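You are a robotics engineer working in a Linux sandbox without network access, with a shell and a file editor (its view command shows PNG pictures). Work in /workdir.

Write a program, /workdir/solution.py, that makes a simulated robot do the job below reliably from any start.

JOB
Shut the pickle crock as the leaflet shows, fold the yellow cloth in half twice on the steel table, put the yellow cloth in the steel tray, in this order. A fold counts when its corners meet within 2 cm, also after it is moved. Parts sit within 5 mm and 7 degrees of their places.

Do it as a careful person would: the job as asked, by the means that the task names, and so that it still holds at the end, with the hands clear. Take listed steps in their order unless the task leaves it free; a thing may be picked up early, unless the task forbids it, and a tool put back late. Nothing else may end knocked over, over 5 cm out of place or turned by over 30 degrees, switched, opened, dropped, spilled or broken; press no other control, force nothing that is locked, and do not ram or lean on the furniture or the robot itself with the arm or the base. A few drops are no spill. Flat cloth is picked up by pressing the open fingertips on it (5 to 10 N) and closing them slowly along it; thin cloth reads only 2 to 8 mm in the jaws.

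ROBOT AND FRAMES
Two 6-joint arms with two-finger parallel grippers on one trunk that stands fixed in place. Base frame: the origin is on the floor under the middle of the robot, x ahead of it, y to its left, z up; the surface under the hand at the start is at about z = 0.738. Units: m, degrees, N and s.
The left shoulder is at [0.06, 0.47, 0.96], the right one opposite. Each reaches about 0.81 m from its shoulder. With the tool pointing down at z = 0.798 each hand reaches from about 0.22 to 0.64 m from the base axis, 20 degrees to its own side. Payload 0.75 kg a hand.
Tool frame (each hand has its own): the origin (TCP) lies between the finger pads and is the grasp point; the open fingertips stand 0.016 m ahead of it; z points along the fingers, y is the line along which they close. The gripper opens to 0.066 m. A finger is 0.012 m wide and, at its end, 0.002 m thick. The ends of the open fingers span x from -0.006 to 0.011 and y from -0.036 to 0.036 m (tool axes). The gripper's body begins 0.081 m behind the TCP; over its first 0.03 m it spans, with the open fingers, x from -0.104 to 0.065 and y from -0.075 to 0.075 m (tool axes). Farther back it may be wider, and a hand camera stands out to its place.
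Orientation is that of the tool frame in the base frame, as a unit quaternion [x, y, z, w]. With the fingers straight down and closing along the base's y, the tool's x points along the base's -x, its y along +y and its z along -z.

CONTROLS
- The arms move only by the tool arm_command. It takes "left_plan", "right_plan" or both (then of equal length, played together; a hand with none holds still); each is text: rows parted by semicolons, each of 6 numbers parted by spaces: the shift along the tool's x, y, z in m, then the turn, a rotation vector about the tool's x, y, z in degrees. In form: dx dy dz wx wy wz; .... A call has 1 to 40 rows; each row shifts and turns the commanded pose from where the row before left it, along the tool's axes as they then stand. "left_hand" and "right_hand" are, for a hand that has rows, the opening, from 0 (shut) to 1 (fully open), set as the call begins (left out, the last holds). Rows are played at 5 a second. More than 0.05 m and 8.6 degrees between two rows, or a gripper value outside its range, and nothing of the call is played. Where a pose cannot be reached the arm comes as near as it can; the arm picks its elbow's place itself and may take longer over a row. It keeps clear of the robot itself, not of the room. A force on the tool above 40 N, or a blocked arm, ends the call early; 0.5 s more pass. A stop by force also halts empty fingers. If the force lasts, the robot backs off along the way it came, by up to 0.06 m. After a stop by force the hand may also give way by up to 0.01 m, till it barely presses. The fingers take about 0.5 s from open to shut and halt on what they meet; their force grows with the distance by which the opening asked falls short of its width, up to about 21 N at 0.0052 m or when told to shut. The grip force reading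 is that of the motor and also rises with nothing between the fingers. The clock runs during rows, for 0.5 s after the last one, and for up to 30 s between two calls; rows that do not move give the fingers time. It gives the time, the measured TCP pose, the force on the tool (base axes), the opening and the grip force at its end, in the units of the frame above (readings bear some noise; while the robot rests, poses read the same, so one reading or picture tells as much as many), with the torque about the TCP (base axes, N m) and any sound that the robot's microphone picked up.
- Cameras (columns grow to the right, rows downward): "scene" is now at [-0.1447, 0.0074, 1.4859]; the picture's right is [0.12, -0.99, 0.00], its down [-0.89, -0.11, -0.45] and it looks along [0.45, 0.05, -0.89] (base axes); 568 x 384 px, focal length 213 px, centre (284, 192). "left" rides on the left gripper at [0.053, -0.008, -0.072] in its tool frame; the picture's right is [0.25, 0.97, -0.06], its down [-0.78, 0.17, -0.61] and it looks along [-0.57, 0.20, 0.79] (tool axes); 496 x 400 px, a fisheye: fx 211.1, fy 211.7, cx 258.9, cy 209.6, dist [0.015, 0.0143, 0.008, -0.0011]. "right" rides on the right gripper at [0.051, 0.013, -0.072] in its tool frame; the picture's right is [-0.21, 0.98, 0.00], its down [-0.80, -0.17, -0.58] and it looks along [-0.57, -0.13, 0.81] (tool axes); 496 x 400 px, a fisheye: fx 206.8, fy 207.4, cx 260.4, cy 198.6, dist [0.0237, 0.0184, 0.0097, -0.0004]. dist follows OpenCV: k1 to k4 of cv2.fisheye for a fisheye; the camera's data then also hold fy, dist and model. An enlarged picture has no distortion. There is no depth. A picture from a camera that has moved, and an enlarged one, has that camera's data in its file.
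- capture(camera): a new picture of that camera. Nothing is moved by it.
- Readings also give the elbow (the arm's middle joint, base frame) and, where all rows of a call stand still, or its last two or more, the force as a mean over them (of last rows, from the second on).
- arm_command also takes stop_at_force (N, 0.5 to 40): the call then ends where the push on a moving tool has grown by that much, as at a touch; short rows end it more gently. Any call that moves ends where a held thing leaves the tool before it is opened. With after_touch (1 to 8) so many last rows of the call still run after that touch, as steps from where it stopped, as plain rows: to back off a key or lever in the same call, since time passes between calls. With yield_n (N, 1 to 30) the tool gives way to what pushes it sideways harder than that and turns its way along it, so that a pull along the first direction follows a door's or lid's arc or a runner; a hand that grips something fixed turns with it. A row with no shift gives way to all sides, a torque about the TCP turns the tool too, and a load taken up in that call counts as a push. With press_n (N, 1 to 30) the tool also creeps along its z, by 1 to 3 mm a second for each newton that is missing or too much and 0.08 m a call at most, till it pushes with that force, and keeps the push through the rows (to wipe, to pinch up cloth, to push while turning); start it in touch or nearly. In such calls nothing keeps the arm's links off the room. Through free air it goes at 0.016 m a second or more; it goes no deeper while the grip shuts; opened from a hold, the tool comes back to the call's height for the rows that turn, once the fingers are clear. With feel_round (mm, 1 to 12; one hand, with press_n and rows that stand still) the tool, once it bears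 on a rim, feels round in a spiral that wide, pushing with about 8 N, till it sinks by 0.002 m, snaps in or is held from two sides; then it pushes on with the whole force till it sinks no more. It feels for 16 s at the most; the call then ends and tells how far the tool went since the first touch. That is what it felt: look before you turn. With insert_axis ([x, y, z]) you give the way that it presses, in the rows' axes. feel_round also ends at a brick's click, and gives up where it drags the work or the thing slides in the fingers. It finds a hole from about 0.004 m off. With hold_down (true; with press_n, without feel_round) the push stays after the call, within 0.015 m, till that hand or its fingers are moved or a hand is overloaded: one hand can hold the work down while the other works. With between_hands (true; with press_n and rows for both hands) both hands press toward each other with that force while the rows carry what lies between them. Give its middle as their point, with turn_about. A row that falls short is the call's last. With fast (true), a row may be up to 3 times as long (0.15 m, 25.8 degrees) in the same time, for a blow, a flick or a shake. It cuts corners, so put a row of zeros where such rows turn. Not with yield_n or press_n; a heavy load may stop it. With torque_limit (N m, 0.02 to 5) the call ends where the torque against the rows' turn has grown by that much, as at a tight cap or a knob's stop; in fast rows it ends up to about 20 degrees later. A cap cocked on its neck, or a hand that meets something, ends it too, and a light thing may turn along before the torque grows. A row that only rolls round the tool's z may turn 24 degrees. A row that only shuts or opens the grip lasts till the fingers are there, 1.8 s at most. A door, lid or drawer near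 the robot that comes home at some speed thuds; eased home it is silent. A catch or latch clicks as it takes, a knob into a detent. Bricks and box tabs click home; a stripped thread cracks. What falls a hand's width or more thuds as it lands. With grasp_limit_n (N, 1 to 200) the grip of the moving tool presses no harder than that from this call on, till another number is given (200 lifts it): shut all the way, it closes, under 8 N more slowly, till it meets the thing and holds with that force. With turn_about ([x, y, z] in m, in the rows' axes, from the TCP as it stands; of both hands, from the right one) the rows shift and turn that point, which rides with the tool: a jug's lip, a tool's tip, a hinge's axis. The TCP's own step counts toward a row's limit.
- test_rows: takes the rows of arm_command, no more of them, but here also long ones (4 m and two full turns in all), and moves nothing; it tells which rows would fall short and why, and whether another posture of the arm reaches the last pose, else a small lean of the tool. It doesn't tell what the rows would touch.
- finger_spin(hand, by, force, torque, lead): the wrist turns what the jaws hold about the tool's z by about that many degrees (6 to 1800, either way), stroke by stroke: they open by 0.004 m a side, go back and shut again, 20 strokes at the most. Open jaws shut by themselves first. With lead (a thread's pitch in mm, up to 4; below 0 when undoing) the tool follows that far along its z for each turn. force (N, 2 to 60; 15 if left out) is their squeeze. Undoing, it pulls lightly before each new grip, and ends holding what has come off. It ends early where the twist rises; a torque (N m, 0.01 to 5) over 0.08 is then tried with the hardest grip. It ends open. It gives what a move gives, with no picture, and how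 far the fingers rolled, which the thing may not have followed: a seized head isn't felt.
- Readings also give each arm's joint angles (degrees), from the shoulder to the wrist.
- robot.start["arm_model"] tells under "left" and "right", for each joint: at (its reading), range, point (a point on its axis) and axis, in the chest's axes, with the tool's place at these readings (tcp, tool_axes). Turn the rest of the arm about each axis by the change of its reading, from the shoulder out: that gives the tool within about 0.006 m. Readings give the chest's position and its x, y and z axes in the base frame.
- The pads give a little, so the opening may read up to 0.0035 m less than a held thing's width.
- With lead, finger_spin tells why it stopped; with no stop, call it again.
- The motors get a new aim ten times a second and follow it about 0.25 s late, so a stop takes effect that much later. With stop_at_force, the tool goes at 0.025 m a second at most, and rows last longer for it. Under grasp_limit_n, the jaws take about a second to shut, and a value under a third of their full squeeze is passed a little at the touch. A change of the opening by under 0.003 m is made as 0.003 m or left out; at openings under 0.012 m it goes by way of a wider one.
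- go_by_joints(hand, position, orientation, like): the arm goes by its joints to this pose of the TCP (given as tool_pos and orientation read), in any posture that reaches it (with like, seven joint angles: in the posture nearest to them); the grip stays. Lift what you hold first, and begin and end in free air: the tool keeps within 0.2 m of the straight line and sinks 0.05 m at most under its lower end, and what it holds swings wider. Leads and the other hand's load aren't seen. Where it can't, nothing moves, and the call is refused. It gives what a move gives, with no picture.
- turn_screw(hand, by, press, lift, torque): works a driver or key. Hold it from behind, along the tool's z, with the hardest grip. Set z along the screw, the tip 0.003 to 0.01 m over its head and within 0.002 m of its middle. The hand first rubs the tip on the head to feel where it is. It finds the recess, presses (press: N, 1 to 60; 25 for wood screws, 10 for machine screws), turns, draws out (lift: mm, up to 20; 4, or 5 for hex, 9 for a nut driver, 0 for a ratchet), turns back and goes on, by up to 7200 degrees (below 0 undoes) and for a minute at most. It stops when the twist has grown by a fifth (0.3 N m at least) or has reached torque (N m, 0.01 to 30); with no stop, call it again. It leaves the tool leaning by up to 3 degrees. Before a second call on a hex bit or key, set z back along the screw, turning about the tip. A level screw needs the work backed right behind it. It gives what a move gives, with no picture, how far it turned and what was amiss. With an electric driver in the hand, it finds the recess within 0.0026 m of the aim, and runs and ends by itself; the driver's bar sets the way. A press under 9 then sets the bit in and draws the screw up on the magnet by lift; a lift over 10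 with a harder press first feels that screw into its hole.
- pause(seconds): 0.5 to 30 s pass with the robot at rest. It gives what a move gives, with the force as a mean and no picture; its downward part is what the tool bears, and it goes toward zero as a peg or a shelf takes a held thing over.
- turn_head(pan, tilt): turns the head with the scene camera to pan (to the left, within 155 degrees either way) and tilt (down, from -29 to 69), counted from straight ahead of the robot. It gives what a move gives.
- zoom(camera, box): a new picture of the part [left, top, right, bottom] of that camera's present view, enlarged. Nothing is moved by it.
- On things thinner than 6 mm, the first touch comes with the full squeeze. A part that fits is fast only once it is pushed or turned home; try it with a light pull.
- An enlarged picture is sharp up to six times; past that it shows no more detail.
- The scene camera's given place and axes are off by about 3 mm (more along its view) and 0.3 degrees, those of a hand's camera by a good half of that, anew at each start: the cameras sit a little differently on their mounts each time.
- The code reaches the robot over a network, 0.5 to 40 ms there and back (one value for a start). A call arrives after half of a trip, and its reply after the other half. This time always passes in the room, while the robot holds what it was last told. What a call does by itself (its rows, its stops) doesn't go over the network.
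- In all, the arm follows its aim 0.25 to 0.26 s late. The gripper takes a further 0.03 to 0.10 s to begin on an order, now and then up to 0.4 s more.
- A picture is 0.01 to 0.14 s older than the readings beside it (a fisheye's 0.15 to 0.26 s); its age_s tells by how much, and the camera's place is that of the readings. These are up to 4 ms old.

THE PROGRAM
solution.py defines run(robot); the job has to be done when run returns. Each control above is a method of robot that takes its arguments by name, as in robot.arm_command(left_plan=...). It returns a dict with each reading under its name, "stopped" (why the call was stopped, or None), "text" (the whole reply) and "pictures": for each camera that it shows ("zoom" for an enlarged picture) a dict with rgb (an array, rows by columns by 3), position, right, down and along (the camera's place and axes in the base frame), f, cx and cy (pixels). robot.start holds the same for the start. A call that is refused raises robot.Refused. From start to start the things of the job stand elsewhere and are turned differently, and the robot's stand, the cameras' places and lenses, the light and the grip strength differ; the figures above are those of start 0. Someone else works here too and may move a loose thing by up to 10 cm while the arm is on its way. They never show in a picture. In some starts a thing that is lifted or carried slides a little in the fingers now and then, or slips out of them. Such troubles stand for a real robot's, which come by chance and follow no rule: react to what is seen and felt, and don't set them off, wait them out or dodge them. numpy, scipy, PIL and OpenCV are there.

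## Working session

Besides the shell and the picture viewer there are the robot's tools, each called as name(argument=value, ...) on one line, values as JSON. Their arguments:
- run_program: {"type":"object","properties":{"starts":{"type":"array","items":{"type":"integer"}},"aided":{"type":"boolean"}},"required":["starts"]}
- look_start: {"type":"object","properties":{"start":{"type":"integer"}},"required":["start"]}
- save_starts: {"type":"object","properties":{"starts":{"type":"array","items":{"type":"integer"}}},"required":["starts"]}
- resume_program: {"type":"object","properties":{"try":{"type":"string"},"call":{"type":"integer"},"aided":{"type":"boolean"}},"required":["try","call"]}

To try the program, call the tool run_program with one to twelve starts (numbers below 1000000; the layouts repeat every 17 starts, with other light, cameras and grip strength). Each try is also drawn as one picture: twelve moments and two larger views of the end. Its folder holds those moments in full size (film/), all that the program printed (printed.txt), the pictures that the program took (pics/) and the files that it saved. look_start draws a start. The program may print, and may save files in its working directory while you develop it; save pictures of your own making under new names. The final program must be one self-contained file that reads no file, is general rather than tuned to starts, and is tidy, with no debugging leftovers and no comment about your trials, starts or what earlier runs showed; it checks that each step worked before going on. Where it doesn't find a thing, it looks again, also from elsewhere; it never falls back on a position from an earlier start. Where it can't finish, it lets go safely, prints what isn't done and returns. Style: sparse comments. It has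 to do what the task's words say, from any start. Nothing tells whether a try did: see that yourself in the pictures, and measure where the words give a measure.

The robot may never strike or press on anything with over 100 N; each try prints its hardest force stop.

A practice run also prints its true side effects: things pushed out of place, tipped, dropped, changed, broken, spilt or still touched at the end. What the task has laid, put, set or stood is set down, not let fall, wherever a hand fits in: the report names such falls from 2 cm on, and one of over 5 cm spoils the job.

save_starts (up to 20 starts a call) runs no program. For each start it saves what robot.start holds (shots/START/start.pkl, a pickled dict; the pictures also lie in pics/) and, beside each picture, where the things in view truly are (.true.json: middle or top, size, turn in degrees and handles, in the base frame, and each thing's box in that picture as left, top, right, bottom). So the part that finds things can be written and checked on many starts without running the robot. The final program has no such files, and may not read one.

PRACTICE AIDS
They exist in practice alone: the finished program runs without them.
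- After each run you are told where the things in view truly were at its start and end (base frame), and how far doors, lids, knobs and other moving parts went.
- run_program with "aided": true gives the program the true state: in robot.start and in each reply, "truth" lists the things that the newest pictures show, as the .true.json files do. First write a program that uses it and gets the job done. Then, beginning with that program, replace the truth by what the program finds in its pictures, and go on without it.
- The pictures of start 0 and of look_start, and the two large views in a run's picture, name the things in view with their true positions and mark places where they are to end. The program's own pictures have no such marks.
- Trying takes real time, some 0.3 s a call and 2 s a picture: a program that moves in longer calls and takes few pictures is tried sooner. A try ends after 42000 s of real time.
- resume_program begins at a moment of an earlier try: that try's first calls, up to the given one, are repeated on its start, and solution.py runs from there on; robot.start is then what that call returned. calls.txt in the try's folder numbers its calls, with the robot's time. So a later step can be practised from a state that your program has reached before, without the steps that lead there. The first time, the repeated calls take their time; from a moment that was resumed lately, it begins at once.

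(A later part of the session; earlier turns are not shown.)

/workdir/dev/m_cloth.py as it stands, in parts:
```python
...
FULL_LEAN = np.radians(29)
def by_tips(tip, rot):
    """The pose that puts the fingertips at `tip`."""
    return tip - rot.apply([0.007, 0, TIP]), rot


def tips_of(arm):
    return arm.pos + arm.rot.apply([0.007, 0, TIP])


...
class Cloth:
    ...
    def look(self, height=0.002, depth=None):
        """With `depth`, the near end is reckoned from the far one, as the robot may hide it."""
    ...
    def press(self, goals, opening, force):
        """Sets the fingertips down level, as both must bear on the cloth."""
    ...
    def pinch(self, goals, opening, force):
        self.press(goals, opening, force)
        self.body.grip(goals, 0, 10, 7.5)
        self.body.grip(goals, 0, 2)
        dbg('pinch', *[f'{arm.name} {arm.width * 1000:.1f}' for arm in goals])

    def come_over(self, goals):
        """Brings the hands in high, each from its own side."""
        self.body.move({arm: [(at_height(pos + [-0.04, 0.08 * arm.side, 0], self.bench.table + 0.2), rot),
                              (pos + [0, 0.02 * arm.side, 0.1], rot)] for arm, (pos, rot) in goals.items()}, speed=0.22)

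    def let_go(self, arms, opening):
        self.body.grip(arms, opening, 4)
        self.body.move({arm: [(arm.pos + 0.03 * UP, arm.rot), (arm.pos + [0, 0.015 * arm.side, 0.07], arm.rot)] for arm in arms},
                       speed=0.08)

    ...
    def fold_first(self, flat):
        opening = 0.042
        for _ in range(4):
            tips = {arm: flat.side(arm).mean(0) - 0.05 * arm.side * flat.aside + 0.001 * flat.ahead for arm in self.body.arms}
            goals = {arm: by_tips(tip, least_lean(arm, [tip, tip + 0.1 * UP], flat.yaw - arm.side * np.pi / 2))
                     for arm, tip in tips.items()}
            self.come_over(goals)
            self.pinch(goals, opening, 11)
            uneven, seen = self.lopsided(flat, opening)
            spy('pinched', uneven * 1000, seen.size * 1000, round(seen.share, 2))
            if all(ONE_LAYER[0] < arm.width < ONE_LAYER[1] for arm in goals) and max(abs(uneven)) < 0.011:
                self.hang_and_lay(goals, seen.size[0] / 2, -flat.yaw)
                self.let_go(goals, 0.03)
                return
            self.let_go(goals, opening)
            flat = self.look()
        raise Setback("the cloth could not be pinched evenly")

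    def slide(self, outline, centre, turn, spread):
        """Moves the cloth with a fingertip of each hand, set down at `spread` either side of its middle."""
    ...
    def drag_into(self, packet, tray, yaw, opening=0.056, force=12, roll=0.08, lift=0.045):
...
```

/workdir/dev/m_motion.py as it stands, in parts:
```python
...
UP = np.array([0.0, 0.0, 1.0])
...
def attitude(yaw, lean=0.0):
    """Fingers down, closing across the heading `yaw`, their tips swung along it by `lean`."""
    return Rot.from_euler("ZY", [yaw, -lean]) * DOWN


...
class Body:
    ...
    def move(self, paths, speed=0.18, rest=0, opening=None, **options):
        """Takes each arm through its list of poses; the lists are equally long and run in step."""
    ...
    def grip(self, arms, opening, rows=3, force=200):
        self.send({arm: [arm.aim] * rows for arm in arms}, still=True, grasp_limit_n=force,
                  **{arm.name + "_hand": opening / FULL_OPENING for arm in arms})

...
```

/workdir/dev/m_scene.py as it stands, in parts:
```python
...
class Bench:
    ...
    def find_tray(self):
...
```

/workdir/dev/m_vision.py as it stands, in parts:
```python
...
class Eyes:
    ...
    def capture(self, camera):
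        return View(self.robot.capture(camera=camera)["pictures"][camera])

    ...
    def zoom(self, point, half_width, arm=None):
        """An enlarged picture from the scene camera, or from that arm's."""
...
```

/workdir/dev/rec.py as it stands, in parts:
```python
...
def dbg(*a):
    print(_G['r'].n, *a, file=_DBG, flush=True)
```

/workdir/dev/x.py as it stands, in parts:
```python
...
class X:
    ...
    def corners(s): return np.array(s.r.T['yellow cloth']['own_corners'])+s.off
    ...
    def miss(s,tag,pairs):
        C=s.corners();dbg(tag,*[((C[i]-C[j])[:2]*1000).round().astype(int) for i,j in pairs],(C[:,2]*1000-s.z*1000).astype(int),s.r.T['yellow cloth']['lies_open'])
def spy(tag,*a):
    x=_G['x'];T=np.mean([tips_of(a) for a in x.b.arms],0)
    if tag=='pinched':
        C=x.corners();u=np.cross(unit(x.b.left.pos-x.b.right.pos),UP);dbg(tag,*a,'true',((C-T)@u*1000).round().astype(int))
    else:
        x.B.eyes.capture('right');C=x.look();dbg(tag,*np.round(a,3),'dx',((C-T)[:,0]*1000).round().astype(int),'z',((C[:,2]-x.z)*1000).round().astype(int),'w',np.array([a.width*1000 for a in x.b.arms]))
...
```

View /workdir/v/a.png

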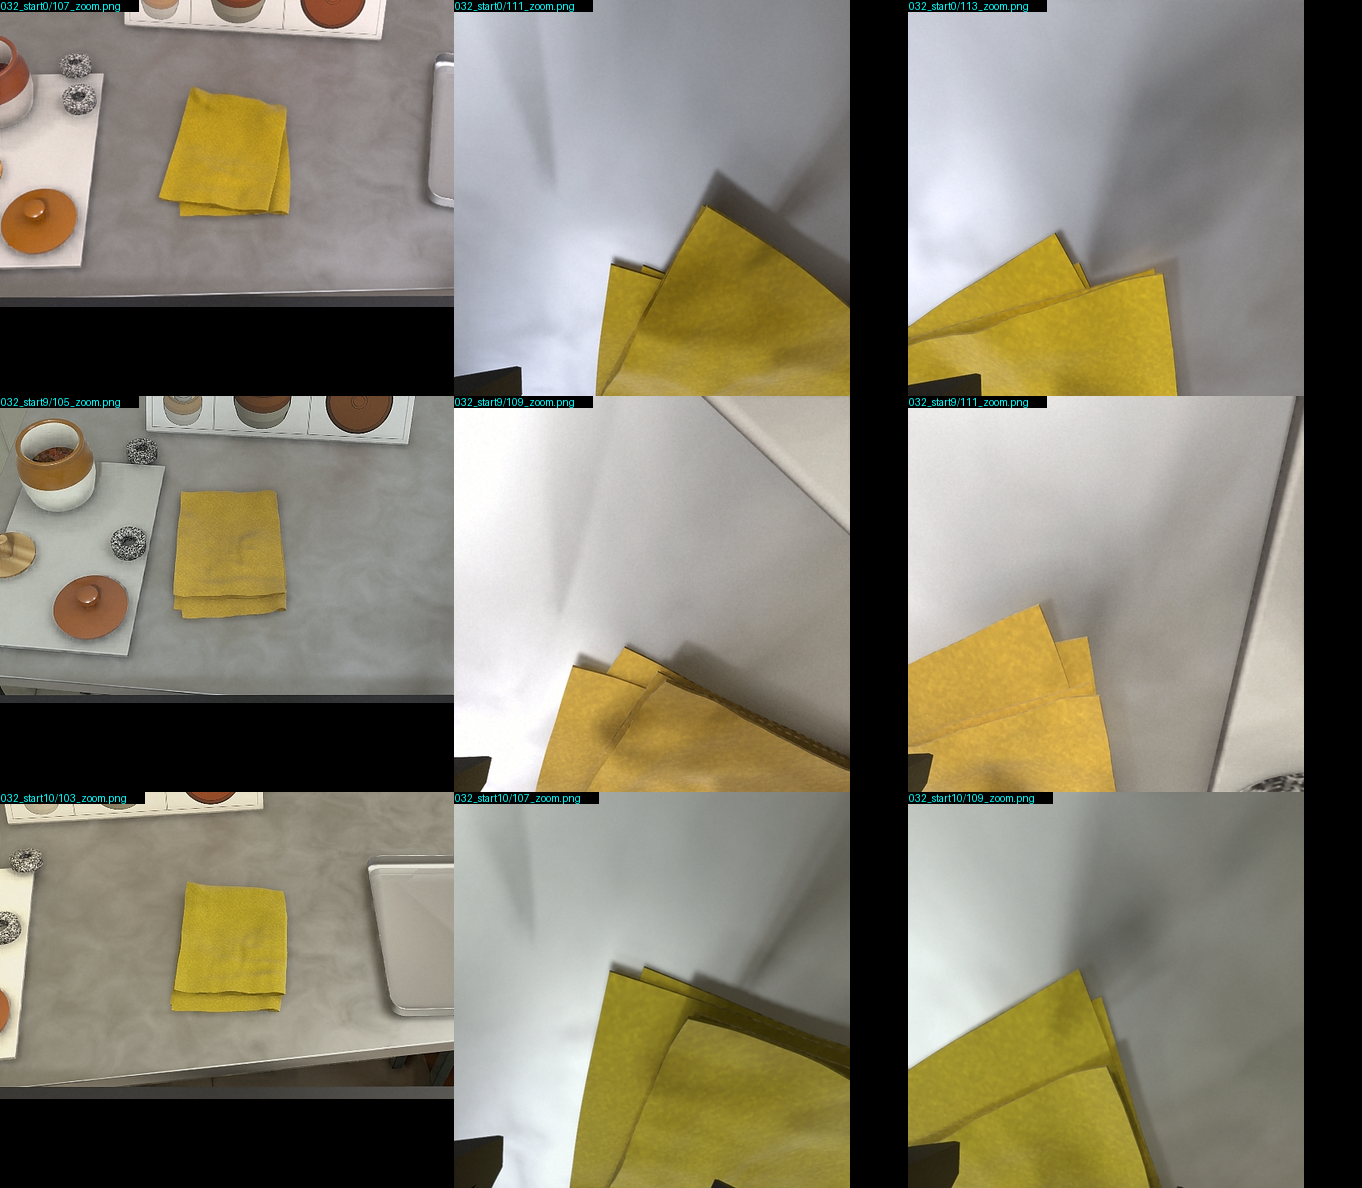

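```bash
cd /workdir/dev
sed -i 's/ - 0.05 \* arm.side \* flat.aside + 0.001 \* flat.ahead for/ - 0.05 * arm.side * flat.aside - 0.001 * flat.ahead for/' m_cloth.py
cat > t25.py <<'E'
def I(v): return (np.array(v)*1000).round().astype(int)
def fold2(x,bias,op=.045,F=14,half=.062):
    c,B,b=x.c,x.B,x.b;flat=c.look()
    c.fold_first(flat);strip=c.look(.004);x.miss('FOLD1',[(3,0),(2,1)])
    c.slide(strip,np.array([np.clip(B.near_edge+.185,.41,.455),np.clip(.5*flat.centre[1],-.02,.03),strip.centre[2]]),-np.pi/2-.08-strip.yaw,.095*strip.aside-.04*strip.ahead)
    strip=c.look(.004,.394);u,v=strip.ahead,strip.aside;C=x.corners()
    goals={arm:by_tips(strip.centre+half*arm.side*v-bias*u,attitude(strip.yaw-arm.side*np.pi/2,FULL_LEAN)) for arm in b.arms}
    def log(tag):
        D=x.look();T=np.mean([tips_of(a) for a in b.arms],0)
        dbg(tag,'w',np.array([a.width for a in b.arms])*1000,'u',I((D-T)@u),'v',I((D-T)@v),'sk',I([(D[1]-D[0])@v,(D[2]-D[3])@v]))
    c.come_over(goals);c.press(goals,op,F);dbg('e',I([(tips_of(a)-strip.centre)@u for a in b.arms]));log('P0')
    b.grip(goals,0,10,7.5);b.grip(goals,0,2);log('P1')
    for arm in goals: B.eyes.zoom(tips_of(arm),.04,arm)
    b.move({arm:[(p+.045*UP,r)] for arm,(p,r) in goals.items()},speed=.06,rest=4);log('P2')
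    for arm in goals: B.eyes.capture(arm.name)
    s=max(B.near_edge+.005,.245);h=.175;Y=np.clip(.3*flat.centre[1],-.02,.01)
    def go(*st,speed=.08,rest=0): b.move({arm:[by_tips(np.array([s+q[0],Y+half*arm.side,x.z+q[1]]),attitude(-arm.side*np.pi/2,FULL_LEAN)) for q in st] for arm in b.arms},speed=speed,rest=rest)
    R=.53-s;go((strip.centre[0]-s,h),(.1,h+.06),(0,h+.06),speed=.1,rest=6);spy('hang')
    go((0,h+.03),(.1,h-.015),(R-.04,.025),(R,.012),rest=2)
    c.let_go(goals,.035);p=c.look(.008);x.miss('FOLD2',[(1,0),(2,0),(3,0)]);return p
def main(x):
    p=fold2(x,.005);tray=x.B.find_tray()
    x.c.drag_into(p,*tray,.06,14,.07);x.c.look(.012);x.miss('TRAY',[(1,0),(2,0),(3,0)]);dbg('tray',I(tray[0]),np.degrees(tray[1]).round())
E
./mk t25.py
```

```text
(no output)
```

run_program(starts=[0,3,4,5,6,7,8,9,11,12,14,16], aided=true)

```text
start 0: the program ran to its end; ended at 192 s after 126 calls; force stops 0; side effects: none; picture: runs/033_start0/film.png
truly, at the start (base frame, m): wooden disc middle [0.398, 0.345, 0.767], turned -89.0 degrees; stone ring middle [0.528, 0.217, 0.755], turned -78.0 degrees; stone ring middle [0.599, 0.233, 0.752], turned -84.0 degrees; crock lid middle [0.32, 0.242, 0.767], turned -89.0 degrees; yellow cloth middle [0.428, -0.04, 0.739], its own corners [[0.29, 0.163, 0.739], [0.27, -0.233, 0.743], [0.568, -0.244, 0.739], [0.584, 0.153, 0.739]], 100% lying open; steel table top [0.585, -0.041, 0.738], turned -89.0 degrees; cloth tray top [0.464, -0.397, 0.742], turned -103.0 degrees; crock work board middle [0.423, 0.291, 0.742], turned -89.0 degrees; pickle crock middle [0.525, 0.335, 0.796], turned -89.0 degrees
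truly, at the end (base frame, m): wooden disc middle [0.398, 0.345, 0.767], turned -89.0 degrees; stone ring middle [0.528, 0.217, 0.755], turned -78.0 degrees; stone ring middle [0.599, 0.233, 0.752], turned -84.0 degrees; crock lid middle [0.32, 0.242, 0.767], turned -89.0 degrees; yellow cloth middle [0.448, -0.374, 0.749], its own corners [[0.388, -0.278, 0.743], [0.366, -0.282, 0.753], [0.367, -0.282, 0.746], [0.373, -0.291, 0.744]], 26% lying open; steel table top [0.585, -0.041, 0.738], turned -89.0 degrees; cloth tray top [0.464, -0.397, 0.742], turned -103.0 degrees; steel tray middle [0.464, -0.397, 0.749], turned -103.0 degrees; pickle crock middle [0.525, 0.335, 0.796], turned -89.0 degrees; crock work board middle [0.423, 0.291, 0.742], turned -89.0 degrees

start 3: the program ran to its end; ended at 187 s after 124 calls; force stops 0; side effects: none; picture: runs/033_start3/film.png
truly, at the start (base frame, m): wooden disc middle [0.399, 0.475, 0.763], turned 176.0 degrees; stone ring middle [0.506, 0.306, 0.751], turned -91.0 degrees; stone ring middle [0.57, 0.29, 0.751], turned -165.0 degrees; crock lid middle [0.355, 0.323, 0.763], turned -85.0 degrees; yellow cloth middle [0.515, 0.042, 0.735], its own corners [[0.351, 0.224, 0.735], [0.387, -0.171, 0.739], [0.683, -0.141, 0.735], [0.644, 0.254, 0.736]], 100% lying open; steel table top [0.637, 0.058, 0.735], turned -85.0 degrees; cloth tray top [0.548, -0.275, 0.739], turned -81.0 degrees; crock work board middle [0.454, 0.379, 0.739], turned -85.0 degrees; pickle crock middle [0.553, 0.429, 0.792], turned -85.0 degrees; steel tray middle [0.548, -0.275, 0.746], turned -81.0 degrees
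truly, at the end (base frame, m): wooden disc middle [0.399, 0.475, 0.763], turned 176.0 degrees; stone ring middle [0.506, 0.306, 0.751], turned -91.0 degrees; stone ring middle [0.57, 0.29, 0.751], turned -165.0 degrees; crock lid middle [0.355, 0.323, 0.763], turned -85.0 degrees; yellow cloth middle [0.539, -0.26, 0.743], its own corners [[0.448, -0.198, 0.739], [0.426, -0.22, 0.745], [0.427, -0.221, 0.741], [0.427, -0.215, 0.74]], 25% lying open; steel table top [0.637, 0.058, 0.735], turned -85.0 degrees; cloth tray top [0.548, -0.275, 0.739], turned -81.0 degrees; pickle crock middle [0.553, 0.429, 0.792], turned -85.0 degrees; crock work board middle [0.454, 0.379, 0.739], turned -85.0 degrees

start 4: the program ran to its end; ended at 196 s after 128 calls; force stops 0; side effects: none; picture: runs/033_start4/film.png
truly, at the start (base frame, m): wooden disc middle [0.449, 0.383, 0.765], turned -85.0 degrees; stone ring middle [0.465, 0.249, 0.753], turned 122.0 degrees; stone ring middle [0.652, 0.248, 0.751], turned 105.0 degrees; crock lid middle [0.379, 0.274, 0.765], turned -85.0 degrees; yellow cloth middle [0.555, -0.011, 0.737], its own corners [[0.394, 0.175, 0.737], [0.422, -0.221, 0.741], [0.719, -0.196, 0.737], [0.687, 0.2, 0.737]], 100% lying open; steel table top [0.664, 0.012, 0.736], turned -85.0 degrees; cloth tray top [0.581, -0.352, 0.74], turned -100.0 degrees; crock work board middle [0.478, 0.33, 0.74], turned -85.0 degrees; pickle crock middle [0.576, 0.382, 0.794], turned -85.0 degrees
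truly, at the end (base frame, m): wooden disc middle [0.449, 0.383, 0.765], turned -85.0 degrees; stone ring middle [0.465, 0.249, 0.753], turned 122.0 degrees; stone ring middle [0.652, 0.248, 0.751], turned 105.0 degrees; crock lid middle [0.379, 0.274, 0.765], turned -85.0 degrees; yellow cloth middle [0.573, -0.323, 0.748], its own corners [[0.522, -0.246, 0.77], [0.508, -0.246, 0.773], [0.51, -0.245, 0.768], [0.512, -0.245, 0.767]], 21% lying open; steel table top [0.664, 0.012, 0.736], turned -85.0 degrees; cloth tray top [0.579, -0.361, 0.74], turned -99.0 degrees; pickle crock middle [0.576, 0.382, 0.794], turned -85.0 degrees; crock work board middle [0.478, 0.33, 0.74], turned -85.0 degrees; steel tray middle [0.579, -0.361, 0.747], turned -99.0 degrees

start 5: the program ran to its end; ended at 185 s after 121 calls; force stops 0; side effects: none; picture: runs/033_start5/film.png
truly, at the start (base frame, m): wooden disc middle [0.353, 0.369, 0.775], turned -75.0 degrees; stone ring middle [0.469, 0.216, 0.763], turned -86.0 degrees; stone ring middle [0.568, 0.213, 0.763], turned -21.0 degrees; crock lid middle [0.326, 0.231, 0.775], turned -86.0 degrees; yellow cloth middle [0.465, -0.062, 0.747], its own corners [[0.312, 0.13, 0.747], [0.324, -0.267, 0.751], [0.622, -0.254, 0.747], [0.606, 0.143, 0.748]], 100% lying open; steel table top [0.605, -0.038, 0.746], turned -86.0 degrees; cloth tray top [0.458, -0.4, 0.75], turned -92.0 degrees; crock work board middle [0.426, 0.285, 0.75], turned -86.0 degrees; pickle crock middle [0.526, 0.334, 0.804], turned -86.0 degrees; pickle crock leaflet middle [0.733, -0.114, 0.879], turned -83.0 degrees
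truly, at the end (base frame, m): wooden disc middle [0.353, 0.369, 0.775], turned -75.0 degrees; stone ring middle [0.469, 0.216, 0.763], turned -86.0 degrees; stone ring middle [0.568, 0.213, 0.763], turned -21.0 degrees; crock lid middle [0.326, 0.231, 0.775], turned -86.0 degrees; yellow cloth middle [0.459, -0.392, 0.756], its own corners [[0.382, -0.314, 0.751], [0.369, -0.31, 0.761], [0.368, -0.309, 0.754], [0.371, -0.319, 0.753]], 25% lying open; steel table top [0.605, -0.038, 0.746], turned -86.0 degrees; cloth tray top [0.458, -0.4, 0.75], turned -92.0 degrees; steel tray middle [0.458, -0.4, 0.757], turned -92.0 degrees; pickle crock middle [0.526, 0.334, 0.804], turned -86.0 degrees; crock work board middle [0.426, 0.285, 0.75], turned -86.0 degrees

start 6: the program ran to its end; ended at 182 s after 119 calls; force stops 0; side effects: none; picture: runs/033_start6/film.png
truly, at the start (base frame, m): wooden disc middle [0.354, 0.387, 0.771], turned -78.0 degrees; stone ring middle [0.524, 0.215, 0.76], turned -93.0 degrees; stone ring middle [0.597, 0.224, 0.76], turned -164.0 degrees; crock lid middle [0.369, 0.231, 0.772], turned -84.0 degrees; yellow cloth middle [0.543, -0.055, 0.744], its own corners [[0.38, 0.129, 0.744], [0.412, -0.267, 0.748], [0.709, -0.239, 0.744], [0.676, 0.15, 0.744]], 100% lying open; steel table top [0.655, -0.031, 0.743], turned -84.0 degrees; cloth tray top [0.577, -0.367, 0.747], turned -89.0 degrees; crock work board middle [0.468, 0.287, 0.747], turned -84.0 degrees; pickle crock middle [0.566, 0.339, 0.801], turned -84.0 degrees
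truly, at the end (base frame, m): wooden disc middle [0.354, 0.387, 0.771], turned -78.0 degrees; stone ring middle [0.524, 0.215, 0.76], turned -93.0 degrees; stone ring middle [0.597, 0.224, 0.76], turned -164.0 degrees; crock lid middle [0.369, 0.231, 0.772], turned -84.0 degrees; yellow cloth middle [0.578, -0.344, 0.752], its own corners [[0.501, -0.267, 0.748], [0.471, -0.287, 0.752], [0.472, -0.286, 0.749], [0.481, -0.29, 0.748]], 26% lying open; steel table top [0.655, -0.031, 0.743], turned -84.0 degrees; cloth tray top [0.577, -0.367, 0.747], turned -89.0 degrees; pickle crock middle [0.566, 0.339, 0.801], turned -84.0 degrees; steel tray middle [0.577, -0.367, 0.754], turned -89.0 degrees; crock work board middle [0.468, 0.287, 0.747], turned -84.0 degrees

start 7: the program ran to its end; ended at 192 s after 125 calls; force stops 0; side effects: none; picture: runs/033_start7/film.png
truly, at the start (base frame, m): wooden disc middle [0.34, 0.374, 0.763], turned -16.0 degrees; stone ring middle [0.484, 0.213, 0.751], turned -84.0 degrees; stone ring middle [0.572, 0.192, 0.751], turned -179.0 degrees; crock lid middle [0.357, 0.229, 0.763], turned -85.0 degrees; yellow cloth middle [0.496, -0.047, 0.736], its own corners [[0.332, 0.136, 0.736], [0.366, -0.259, 0.739], [0.663, -0.231, 0.736], [0.626, 0.165, 0.736]], 100% lying open; steel table top [0.641, -0.035, 0.735], turned -85.0 degrees; cloth tray top [0.502, -0.391, 0.739], turned -77.0 degrees; crock work board middle [0.456, 0.285, 0.739], turned -85.0 degrees; pickle crock middle [0.555, 0.336, 0.792], turned -85.0 degrees
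truly, at the end (base frame, m): wooden disc middle [0.34, 0.374, 0.763], turned -16.0 degrees; stone ring middle [0.484, 0.213, 0.751], turned -84.0 degrees; stone ring middle [0.572, 0.192, 0.751], turned -179.0 degrees; crock lid middle [0.357, 0.229, 0.763], turned -85.0 degrees; yellow cloth middle [0.497, -0.365, 0.744], its own corners [[0.426, -0.305, 0.74], [0.386, -0.326, 0.745], [0.385, -0.329, 0.741], [0.387, -0.328, 0.74]], 25% lying open; steel table top [0.641, -0.035, 0.735], turned -85.0 degrees; cloth tray top [0.502, -0.391, 0.739], turned -77.0 degrees; steel tray middle [0.502, -0.391, 0.746], turned -77.0 degrees; pickle crock middle [0.555, 0.336, 0.792], turned -85.0 degrees; crock work board middle [0.456, 0.285, 0.739], turned -85.0 degrees

start 8: the program ran to its end; ended at 182 s after 120 calls; force stops 0; side effects: none; picture: runs/033_start8/film.png
truly, at the start (base frame, m): wooden disc middle [0.459, 0.389, 0.765], turned -90.0 degrees; stone ring middle [0.471, 0.257, 0.752], turned 86.0 degrees; stone ring middle [0.642, 0.259, 0.752], turned 176.0 degrees; crock lid middle [0.379, 0.287, 0.764], turned -90.0 degrees; yellow cloth middle [0.495, -0.011, 0.737], its own corners [[0.352, 0.189, 0.737], [0.342, -0.207, 0.74], [0.64, -0.211, 0.737], [0.647, 0.186, 0.737]], 100% lying open; steel table top [0.638, -0.001, 0.736], turned -90.0 degrees; cloth tray top [0.502, -0.33, 0.74], turned -88.0 degrees; steel tray middle [0.502, -0.33, 0.747], turned -88.0 degrees; crock work board middle [0.483, 0.334, 0.74], turned -90.0 degrees; pickle crock middle [0.586, 0.376, 0.793], turned -90.0 degrees
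truly, at the end (base frame, m): wooden disc middle [0.459, 0.389, 0.765], turned -90.0 degrees; stone ring middle [0.471, 0.257, 0.752], turned 86.0 degrees; stone ring middle [0.642, 0.259, 0.752], turned 176.0 degrees; crock lid middle [0.379, 0.287, 0.764], turned -90.0 degrees; yellow cloth middle [0.499, -0.302, 0.746], its own corners [[0.425, -0.231, 0.741], [0.392, -0.24, 0.746], [0.393, -0.239, 0.742], [0.402, -0.24, 0.741]], 26% lying open; steel table top [0.638, -0.001, 0.736], turned -90.0 degrees; cloth tray top [0.502, -0.33, 0.74], turned -88.0 degrees; crock work board middle [0.483, 0.334, 0.74], turned -90.0 degrees; pickle crock middle [0.586, 0.376, 0.793], turned -90.0 degrees; steel tray middle [0.502, -0.33, 0.747], turned -88.0 degrees

start 9: the program ran to its end; ended at 192 s after 122 calls; force stops 0; side effects: none; picture: runs/033_start9/film.png
truly, at the start (base frame, m): wooden disc middle [0.426, 0.297, 0.767], turned -110.0 degrees; stone ring middle [0.441, 0.129, 0.755], turned -9.0 degrees; stone ring middle [0.627, 0.124, 0.751], turned 57.0 degrees; crock lid middle [0.338, 0.17, 0.767], turned -95.0 degrees; yellow cloth middle [0.425, -0.126, 0.739], its own corners [[0.296, 0.083, 0.739], [0.258, -0.312, 0.743], [0.555, -0.337, 0.739], [0.59, 0.059, 0.74]], 100% lying open; steel table top [0.569, -0.141, 0.738], turned -95.0 degrees; cloth tray top [0.423, -0.456, 0.742], turned -94.0 degrees; crock work board middle [0.446, 0.207, 0.742], turned -95.0 degrees; pickle crock middle [0.552, 0.239, 0.796], turned -95.0 degrees; steel tray middle [0.423, -0.456, 0.749], turned -94.0 degrees; pickle crock leaflet middle [0.761, -0.095, 0.871], turned -95.0 degrees
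truly, at the end (base frame, m): wooden disc middle [0.426, 0.297, 0.767], turned -110.0 degrees; stone ring middle [0.441, 0.129, 0.755], turned -9.0 degrees; stone ring middle [0.627, 0.124, 0.751], turned 57.0 degrees; crock lid middle [0.338, 0.17, 0.767], turned -95.0 degrees; yellow cloth middle [0.406, -0.455, 0.747], its own corners [[0.334, -0.377, 0.743], [0.305, -0.383, 0.748], [0.306, -0.384, 0.744], [0.317, -0.388, 0.743]], 26% lying open; steel table top [0.569, -0.141, 0.738], turned -95.0 degrees; cloth tray top [0.423, -0.456, 0.742], turned -94.0 degrees; steel tray middle [0.423, -0.456, 0.749], turned -94.0 degrees

start 11: the program ran to its end; ended at 194 s after 123 calls; force stops 0; side effects: none; picture: runs/033_start11/film.png
truly, at the start (base frame, m): wooden disc middle [0.419, 0.402, 0.776], turned -52.0 degrees; stone ring middle [0.464, 0.201, 0.764], turned -52.0 degrees; stone ring middle [0.698, 0.21, 0.756], turned 47.0 degrees; crock lid middle [0.37, 0.258, 0.776], turned -94.0 degrees; yellow cloth middle [0.448, -0.043, 0.749], its own corners [[0.315, 0.163, 0.749], [0.285, -0.232, 0.752], [0.582, -0.251, 0.749], [0.609, 0.146, 0.749]], 100% lying open; steel table top [0.607, -0.048, 0.748], turned -94.0 degrees; cloth tray top [0.466, -0.378, 0.752], turned -105.0 degrees; steel tray middle [0.466, -0.378, 0.759], turned -105.0 degrees; crock work board middle [0.477, 0.297, 0.752], turned -94.0 degrees
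truly, at the end (base frame, m): wooden disc middle [0.419, 0.402, 0.776], turned -52.0 degrees; stone ring middle [0.464, 0.201, 0.764], turned -52.0 degrees; stone ring middle [0.698, 0.21, 0.756], turned 47.0 degrees; crock lid middle [0.37, 0.258, 0.776], turned -94.0 degrees; yellow cloth middle [0.456, -0.351, 0.757], its own corners [[0.396, -0.255, 0.753], [0.369, -0.264, 0.76], [0.372, -0.263, 0.755], [0.377, -0.27, 0.753]], 27% lying open; steel table top [0.607, -0.048, 0.748], turned -94.0 degrees; cloth tray top [0.466, -0.378, 0.752], turned -105.0 degrees; steel tray middle [0.466, -0.378, 0.759], turned -105.0 degrees; crock work board middle [0.477, 0.297, 0.752], turned -94.0 degrees; pickle crock middle [0.583, 0.332, 0.805], turned -94.0 degrees

start 12: the program ran to its end; ended at 182 s after 120 calls; force stops 0; side effects: none; picture: runs/033_start12/film.png
truly, at the start (base frame, m): wooden disc middle [0.475, 0.447, 0.778], turned -96.0 degrees; stone ring middle [0.501, 0.3, 0.766], turned -44.0 degrees; stone ring middle [0.732, 0.301, 0.758], turned 173.0 degrees; crock lid middle [0.385, 0.355, 0.778], turned -96.0 degrees; yellow cloth middle [0.446, 0.055, 0.75], its own corners [[0.313, 0.261, 0.75], [0.285, -0.135, 0.754], [0.582, -0.153, 0.75], [0.607, 0.244, 0.751]], 100% lying open; steel table top [0.61, 0.04, 0.75], turned -96.0 degrees; cloth tray top [0.449, -0.284, 0.754], turned -106.0 degrees; crock work board middle [0.493, 0.39, 0.754], turned -96.0 degrees; steel tray middle [0.449, -0.284, 0.761], turned -106.0 degrees; pickle crock middle [0.6, 0.421, 0.807], turned -96.0 degrees
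truly, at the end (base frame, m): wooden disc middle [0.475, 0.447, 0.778], turned -96.0 degrees; stone ring middle [0.501, 0.3, 0.766], turned -44.0 degrees; stone ring middle [0.732, 0.301, 0.758], turned 173.0 degrees; crock lid middle [0.385, 0.355, 0.778], turned -96.0 degrees; yellow cloth middle [0.444, -0.254, 0.761], its own corners [[0.397, -0.163, 0.754], [0.356, -0.166, 0.761], [0.363, -0.154, 0.754], [0.392, -0.161, 0.756]], 26% lying open; steel table top [0.61, 0.04, 0.75], turned -96.0 degrees; cloth tray top [0.449, -0.284, 0.754], turned -106.0 degrees; crock work board middle [0.493, 0.39, 0.754], turned -96.0 degrees; pickle crock middle [0.6, 0.421, 0.807], turned -96.0 degrees; steel tray middle [0.449, -0.284, 0.761], turned -106.0 degrees

start 14: the program ran to its end; ended at 200 s after 127 calls; force stops 0; side effects: none; picture: runs/033_start14/film.png
truly, at the start (base frame, m): wooden disc middle [0.376, 0.424, 0.762], turned -57.0 degrees; stone ring middle [0.636, 0.227, 0.742], turned 176.0 degrees; stone ring middle [0.467, 0.24, 0.75], turned 176.0 degrees; crock lid middle [0.315, 0.282, 0.762], turned -93.0 degrees; yellow cloth middle [0.383, -0.01, 0.734], its own corners [[0.251, 0.197, 0.734], [0.22, -0.198, 0.738], [0.517, -0.218, 0.734], [0.545, 0.178, 0.735]], 100% lying open; steel table top [0.558, -0.02, 0.734], turned -93.0 degrees; cloth tray top [0.372, -0.345, 0.737], turned -84.0 degrees; pickle crock middle [0.527, 0.359, 0.791], turned -93.0 degrees; crock work board middle [0.422, 0.323, 0.737], turned -93.0 degrees; steel tray middle [0.372, -0.345, 0.744], turned -84.0 degrees; pickle crock leaflet middle [0.743, -0.065, 0.866], turned -84.0 degrees
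truly, at the end (base frame, m): wooden disc middle [0.376, 0.424, 0.762], turned -57.0 degrees; stone ring middle [0.636, 0.227, 0.742], turned 176.0 degrees; stone ring middle [0.467, 0.24, 0.75], turned 176.0 degrees; crock lid middle [0.315, 0.282, 0.762], turned -93.0 degrees; yellow cloth middle [0.369, -0.35, 0.745], its own corners [[0.302, -0.251, 0.738], [0.309, -0.249, 0.744], [0.245, -0.338, 0.738], [0.296, -0.309, 0.738]], 27% lying open; steel table top [0.558, -0.02, 0.734], turned -93.0 degrees; cloth tray top [0.372, -0.345, 0.737], turned -84.0 degrees; steel tray middle [0.372, -0.345, 0.744], turned -84.0 degrees; pickle crock middle [0.527, 0.359, 0.791], turned -93.0 degrees; crock work board middle [0.422, 0.323, 0.737], turned -93.0 degrees

start 16: the program ran to its end; ended at 195 s after 126 calls; force stops 0; side effects: none; picture: runs/033_start16/film.png
truly, at the start (base frame, m): wooden disc middle [0.464, 0.429, 0.771], turned -78.0 degrees; stone ring middle [0.56, 0.26, 0.759], turned -91.0 degrees; stone ring middle [0.733, 0.344, 0.751], turned -164.0 degrees; crock lid middle [0.418, 0.288, 0.771], turned -91.0 degrees; yellow cloth middle [0.513, -0.01, 0.743], its own corners [[0.376, 0.194, 0.743], [0.355, -0.202, 0.747], [0.653, -0.215, 0.743], [0.67, 0.183, 0.744]], 100% lying open; steel table top [0.671, -0.006, 0.743], turned -91.0 degrees; cloth tray top [0.503, -0.324, 0.747], turned -89.0 degrees; crock work board middle [0.523, 0.333, 0.747], turned -91.0 degrees; pickle crock middle [0.627, 0.373, 0.8], turned -91.0 degrees; steel tray middle [0.503, -0.324, 0.754], turned -89.0 degrees
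truly, at the end (base frame, m): wooden disc middle [0.464, 0.429, 0.771], turned -78.0 degrees; stone ring middle [0.56, 0.26, 0.759], turned -91.0 degrees; stone ring middle [0.733, 0.344, 0.751], turned -164.0 degrees; crock lid middle [0.418, 0.288, 0.771], turned -91.0 degrees; yellow cloth middle [0.512, -0.306, 0.756], its own corners [[0.439, -0.232, 0.744], [0.395, -0.253, 0.749], [0.4, -0.253, 0.743], [0.416, -0.267, 0.743]], 24% lying open; steel table top [0.671, -0.006, 0.743], turned -91.0 degrees; cloth tray top [0.518, -0.472, 0.747], turned -88.0 degrees; steel tray middle [0.518, -0.472, 0.754], turned -88.0 degrees; crock work board middle [0.523, 0.333, 0.747], turned -91.0 degrees; pickle crock middle [0.627, 0.373, 0.8], turned -91.0 degrees
```

```bash
cd /workdir/dev; EX='calib\|look\|pinched\|rim\|grasp' ./dd 33 0 3 4 5 6 7 8 9 11 12 14 16
```

```text
== 0
39 pinch left 2.2 right 2.4
43 hang 0.08 dx [  4 -15  -2   6] z [45 47 46 44] w [2.2 2.4]
50 FOLD1 [9 5] [6 1] [2 8 1 1] 0.51
62 slid [6.42, 9.88]
81 e [-4 -3]
82 P0 w [44.8 44.6] u [ 195 -199 -198  200] v [71 76 72 64] sk [5 8]
85 P1 w [4.6 4.3] u [ 175 -183 -183  180] v [70 75 71 66] sk [5 5]
89 P2 w [4.6 4.1] u [ 163 -178 -178  169] v [77 73 69 73] sk [-4 -4]
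94 hang dx [  0 -19 -11   0] z [51 48 45 45] w [4.6 4.1]
100 FOLD2 [-20   1] [-19   1] [-13 -11] [ 1 11  4  2] 0.26
114 pinch right 11.3
126 TRAY [-22  -4] [-21  -4] [-15 -13] [ 5 15  8  6] 0.26
126 tray [ 453 -395  740] -13.0
== 3
37 pinch left 2.4 right 2.1
41 hang 0.08 dx [ 5 -9  1  7] z [41 45 44 41] w [2.1 1.8]
48 FOLD1 [2 2] [ 3 -1] [1 6 0 0] 0.51
59 slid [8.7, 3.8]
76 e [-2 -4]
77 P0 w [44.4 44.4] u [ 196 -195 -195  199] v [73 74 70 72] sk [ 1 -2]
80 P1 w [4.6 3.2] u [ 176 -180 -180  179] v [70 73 70 68] sk [3 2]
84 P2 w [4.6 3.2] u [ 164 -172 -172  167] v [77 75 72 75] sk [-2 -3]
89 hang dx [ 8 -3  3  7] z [53 46 43 43] w [4.6 3.2]
95 FOLD2 [-28  -8] [-27 -14] [-25  -9] [0 6 2 1] 0.27
112 pinch right 13.3
124 TRAY [-22 -22] [-21 -23] [-21 -17] [ 4 10  6  5] 0.25
124 tray [ 545 -271  733] 9.0
== 4
39 pinch left 5.4 right 4.6
43 hang 0.08 dx [ 3 -6  7  5] z [43 44 44 44] w [1.9 1.9]
50 FOLD1 [4 4] [4 0] [3 6 1 1] 0.52
65 slid [7.49, 6.36]
81 e [-3 -5]
82 P0 w [45.3 44.9] u [ 195 -180 -175  200] v [73 78 72 70] sk [6 3]
85 P1 w [4.  3.5] u [ 173 -179 -177  177] v [74 78 73 71] sk [5 3]
89 P2 w [3.9 3. ] u [ 166 -175 -172  169] v [68 71 67 64] sk [4 3]
94 hang dx [  1 -16  -6  -1] z [44 48 43 40] w [3.9 3.1]
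100 FOLD2 [-21   7] [-17   0] [-15  -1] [1 6 3 1] 0.23
116 pinch right 8.5
128 TRAY [-14   0] [-12   1] [-10   1] [34 37 32 31] 0.21
128 tray [ 570 -341  731] -9.0
== 5
37 pinch left 2.3 right 3.0
41 hang 0.08 dx [ 11 -21   0  14] z [40 52 50 40] w [2.3 2.3]
48 FOLD1 [2 2] [3 0] [2 8 1 1] 0.51
59 slid [6.06, 6.66]
74 e [-3 -2]
75 P0 w [44.5 44.8] u [ 193 -193 -193  193] v [71 75 73 73] sk [4 0]
78 P1 w [6.5 1.9] u [ 178 -181 -181  181] v [70 74 73 68] sk [5 6]
82 P2 w [6.5 1.9] u [ 172 -174 -174  177] v [69 73 72 68] sk [4 4]
87 hang dx [ 12 -13  -5  11] z [48 46 42 42] w [6.5 1.9]
93 FOLD2 [-14   8] [-12   9] [-10  -3] [ 1 10  4  2] 0.26
109 pinch right 14.1
121 TRAY [-13   4] [-14   5] [-11  -5] [ 5 15  8  7] 0.25
121 tray [ 457 -394  755] -2.0
== 6
38 pinch left 2.0 right 2.0
42 hang 0.08 dx [-9 -9  0 -5] z [43 42 41 42] w [2. 2.]
49 FOLD1 [19 -1] [2 1] [1 5 1 1] 0.5
58 slid [5.72, 10.19]
75 e [-3 -6]
76 P0 w [44.5 44.5] u [ 197 -192 -189  198] v [78 74 72 62] sk [-4 10]
79 P1 w [3.7 3.1] u [ 180 -175 -174  181] v [73 76 74 58] sk [ 3 16]
83 P2 w [3.7 3.1] u [ 172 -176 -175  172] v [73 75 72 59] sk [ 1 12]
88 hang dx [ 22 -15  -4  17] z [51 51 46 47] w [3.7 3.1]
94 FOLD2 [-34  -8] [-32 -10] [-25 -18] [1 5 2 1] 0.26
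107 pinch right 6.1
119 TRAY [-30 -20] [-29 -19] [-20 -23] [5 9 6 5] 0.26
119 tray [ 578 -371  737] 2.0
== 7
39 pinch left 2.4 right 3.2
43 hang 0.08 dx [  0 -11  -3   9] z [41 41 40 42] w [2.  2.4]
50 FOLD1 [6 4] [1 1] [2 5 1 1] 0.51
61 slid [6.88, 9.87]
78 e [-2  0]
79 P0 w [45.2 44.4] u [ 192 -200 -198  196] v [74 71 69 70] sk [-3 -1]
82 P1 w [8.  4.8] u [ 173 -179 -178  177] v [72 82 80 68] sk [10 12]
86 P2 w [4.4 4.8] u [ 170 -173 -172  174] v [70 81 79 66] sk [11 13]
91 hang dx [10 -4  5  9] z [52 51 43 42] w [4.4 4.8]
97 FOLD2 [-48   2] [-50  -5] [-48  -4] [1 6 2 1] 0.26
113 pinch right 6.8
125 TRAY [-40 -21] [-41 -24] [-39 -23] [ 5 10  6  5] 0.25
125 tray [ 506 -395  730] 13.0
== 8
37 pinch left 2.0 right 2.0
41 hang 0.08 dx [ -1 -13  -1   1] z [46 42 42 47] w [2. 2.]
48 FOLD1 [7 3] [3 1] [2 7 1 1] 0.51
59 slid [7.43, 11.95]
75 e [-3 -3]
76 P0 w [44.7 44.9] u [ 191 -201 -200  194] v [76 74 71 72] sk [-2 -1]
79 P1 w [6.  8.1] u [ 171 -184 -184  174] v [81 74 73 78] sk [-7 -5]
83 P2 w [4.5 2. ] u [ 164 -180 -180  168] v [79 77 75 76] sk [-2 -1]
88 hang dx [ 2 -8 -2  1] z [50 45 43 43] w [4.5 2. ]
94 FOLD2 [-33  -2] [-31  -3] [-24 -12] [1 7 2 1] 0.26
108 pinch right 7.8
120 TRAY [-33  -9] [-32  -8] [-23  -9] [ 5 10  6  5] 0.26
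120 tray [ 505 -330  735] 2.0
== 9
38 pinch left 5.9 right 2.1
42 hang 0.08 dx [-4 -6  6 -2] z [36 49 49 39] w [1.8 2.1]
49 FOLD1 [9 4] [4 1] [2 7 1 1] 0.51
60 slid [10.12, 3.72]
75 e [-2 -4]
76 P0 w [45.5 44.4] u [ 189 -195 -194  190] v [77 80 76 74] sk [3 2]
79 P1 w [3.8 3.2] u [ 173 -178 -177  176] v [72 81 79 68] sk [ 9 11]
83 P2 w [3.8 3.2] u [ 168 -175 -174  171] v [70 80 78 66] sk [10 12]
88 hang dx [  8 -19 -11   5] z [52 50 44 46] w [3.8 3.2]
94 FOLD2 [-26   0] [-26  -4] [-15  -9] [2 6 1 1] 0.26
110 pinch right 8.8
122 TRAY [-29  -6] [-28  -7] [-17 -11] [ 5 10  6  5] 0.26
122 tray [ 414 -465  736] -5.0
== 11
39 pinch left 1.8 right 7.2
43 hang 0.08 dx [-2 -5  9  7] z [43 46 45 44] w [1.8 2. ]
50 FOLD1 [7 4] [3 2] [2 7 1 1] 0.51
59 slid [7.66, 11.16]
77 e [-1 -4]
78 P0 w [44.8 44.8] u [ 195 -199 -198  200] v [74 77 73 68] sk [3 5]
81 P1 w [4.2 3.6] u [ 168 -182 -180  176] v [83 74 73 76] sk [-8 -3]
85 P2 w [4.2 3.6] u [ 160 -177 -175  167] v [86 71 71 80] sk [-15  -9]
90 hang dx [  3 -22   0   3] z [57 56 49 50] w [4.2 3.6]
96 FOLD2 [-23  -4] [-20  -3] [-17 -12] [1 8 3 1] 0.26
111 pinch right 8.2
123 TRAY [-27  -9] [-24  -8] [-19 -15] [ 5 12  7  5] 0.27
123 tray [ 457 -367  741] -14.0
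== 12
36 pinch left 6.7 right 6.1
40 hang 0.08 dx [ -3 -18  -5  -1] z [43 39 38 43] w [2. 2.]
47 FOLD1 [8 4] [4 1] [1 7 0 0] 0.51
57 slid [7.23, 6.3]
73 e [-3 -5]
74 P0 w [44.7 44.7] u [ 194 -200 -198  199] v [71 80 78 68] sk [10 11]
77 P1 w [6.4 2.9] u [ 170 -185 -184  170] v [71 82 82 70] sk [11 12]
81 P2 w [4.1 2.9] u [ 164 -179 -179  165] v [72 83 83 72] sk [11 11]
86 hang dx [ 11 -26 -12  10] z [56 53 47 53] w [4.1 2.9]
92 FOLD2 [-39  -9] [-36  -6] [-6 -4] [1 7 0 2] 0.27
108 pinch right 13.6
120 TRAY [-41  -3] [-34   9] [-5  2] [ 4 11  4  6] 0.26
120 tray [ 441 -282  745] -16.0
== 14
37 pinch left 7.7 right 2.0
41 hang 0.08 dx [  1 -10  -3   8] z [38 52 53 40] w [2. 2.]
48 FOLD1 [10  2] [ 3 -2] [2 5 1 1] 0.5
63 slid [5.28, 7.4]
80 e [-4 -2]
81 P0 w [44.5 45. ] u [ 191 -196 -197  194] v [76 76 74 66] sk [0 8]
84 P1 w [7.5 3.5] u [ 178 -177 -178  182] v [69 81 78 59] sk [12 19]
88 P2 w [2.5 3.5] u [ 163 -161 -165  169] v [73 85 81 61] sk [12 20]
93 hang dx [ 8  5  6 19] z [47 64  9 11] w [2.5 3.5]
99 FOLD2 [12  8] [-47 -87] [  14 -100] [1 4 1 1] 0.29
115 pinch right 10.5
127 TRAY [7 2] [-57 -87] [ -6 -58] [ 5 11  5  5] 0.27
127 tray [ 363 -342  730] 6.0
== 16
40 pinch left 6.8 right 2.3
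44 hang 0.08 dx [  7 -22   0   9] z [41 51 51 41] w [1.9 2.2]
51 FOLD1 [15  6] [7 2] [0 7 0 0] 0.52
61 slid [6.19, 6.66]
79 e [-3 -5]
80 P0 w [45.1 44.2] u [ 194 -169 -163  202] v [73 73 67 60] sk [0 8]
83 P1 w [8.8 5.2] u [ 171 -170 -166  179] v [79 81 79 67] sk [ 2 12]
87 P2 w [3.1 5.2] u [ 128 -163 -159  174] v [105  84  81  65] sk [-21  16]
92 hang dx [  2 -20  -7   5] z [60 48 43 45] w [3.1 5.2]
98 FOLD2 [-51 -25] [-39 -20] [-23 -33] [1 5 0 0] 0.26
114 pinch right 4.0
126 TRAY [-44 -21] [-39 -21] [-23 -35] [1 6 0 0] 0.24
126 tray [ 505 -324  741] 2.0
```

```bash
cd /workdir/dev
cat > t26.py <<'E'
def I(v): return (np.array(v)*1000).round().astype(int)
def main(x):
    bias,op,F,half=.011,.045,14,.062
    c,B,b=x.c,x.B,x.b;flat=c.look()
    c.fold_first(flat);strip=c.look(.004);x.miss('FOLD1',[(3,0),(2,1)])
    c.slide(strip,np.array([np.clip(B.near_edge+.185,.41,.455),np.clip(.5*flat.centre[1],-.02,.03),strip.centre[2]]),-np.pi/2-.08-strip.yaw,.095*strip.aside-.04*strip.ahead)
    strip=c.look(.004,.394);u,v=strip.ahead,strip.aside;C=x.corners()
    goals={arm:by_tips(strip.centre+half*arm.side*v-bias*u,attitude(strip.yaw-arm.side*np.pi/2,FULL_LEAN)) for arm in b.arms}
    c.come_over(goals);c.pinch(goals,op,F);Y=0;h=.175
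    def go(*st,speed=.08,rest=0): b.move({arm:[by_tips(np.array([q[0],Y+half*arm.side,x.z+q[1]]),Rot.from_euler('y',q[2] if len(q)>2 else 0)*attitude(-arm.side*np.pi/2,FULL_LEAN)) for q in st] for arm in b.arms},speed=speed,rest=rest)
    def log(tag):
        D=x.look();T=np.mean([tips_of(a) for a in b.arms],0)
        dbg(tag,I([T[0],T[2]-x.z]),'x3',I(D[3,0]),'d',I(D[[0,2,1],0]-D[3,0]),'y',I(D[[0,2,1],1]-D[3,1]),'z',I(D[[0,3,2,1],2]-x.z))
    go((strip.centre[0],h),speed=.1)
    V={'A':[(.29,h+.03),(.34,h+.007),(.39,h-.015),(.44,.092),(.49,.025),(.53,.012)],
       'B':[(.245,h+.03),(.345,h-.015),(.42,.09),(.49,.025),(.53,.012)],
       'D':[(.225,h+.018),(.29,h+.004),(.35,h-.03),(.43,.07),(.47,.012),(.54,.006)],
       'R':[(.56,h+.018,-.4),(.5,h+.004,-.6),(.45,h-.03,-.8),(.39,.07,-.8),(.34,.015,-.8)]}
    if B.near_edge>.27: V['C']=[(.235,.12),(.3,.07),(.4,.015),(.53,.01)]
    for name,path in V.items():
        go((.4,h+.06),(path[0][0],h+.06,*path[0][2:]),speed=.1,rest=6);log(name+' hang')
        for q in path: go(q,rest=1);log('  ')
        dbg('w',np.array([a.width for a in b.arms])*1000)
        go((.42,.13),speed=.1)
E
./mk t26.py
```

```text
(no output)
```

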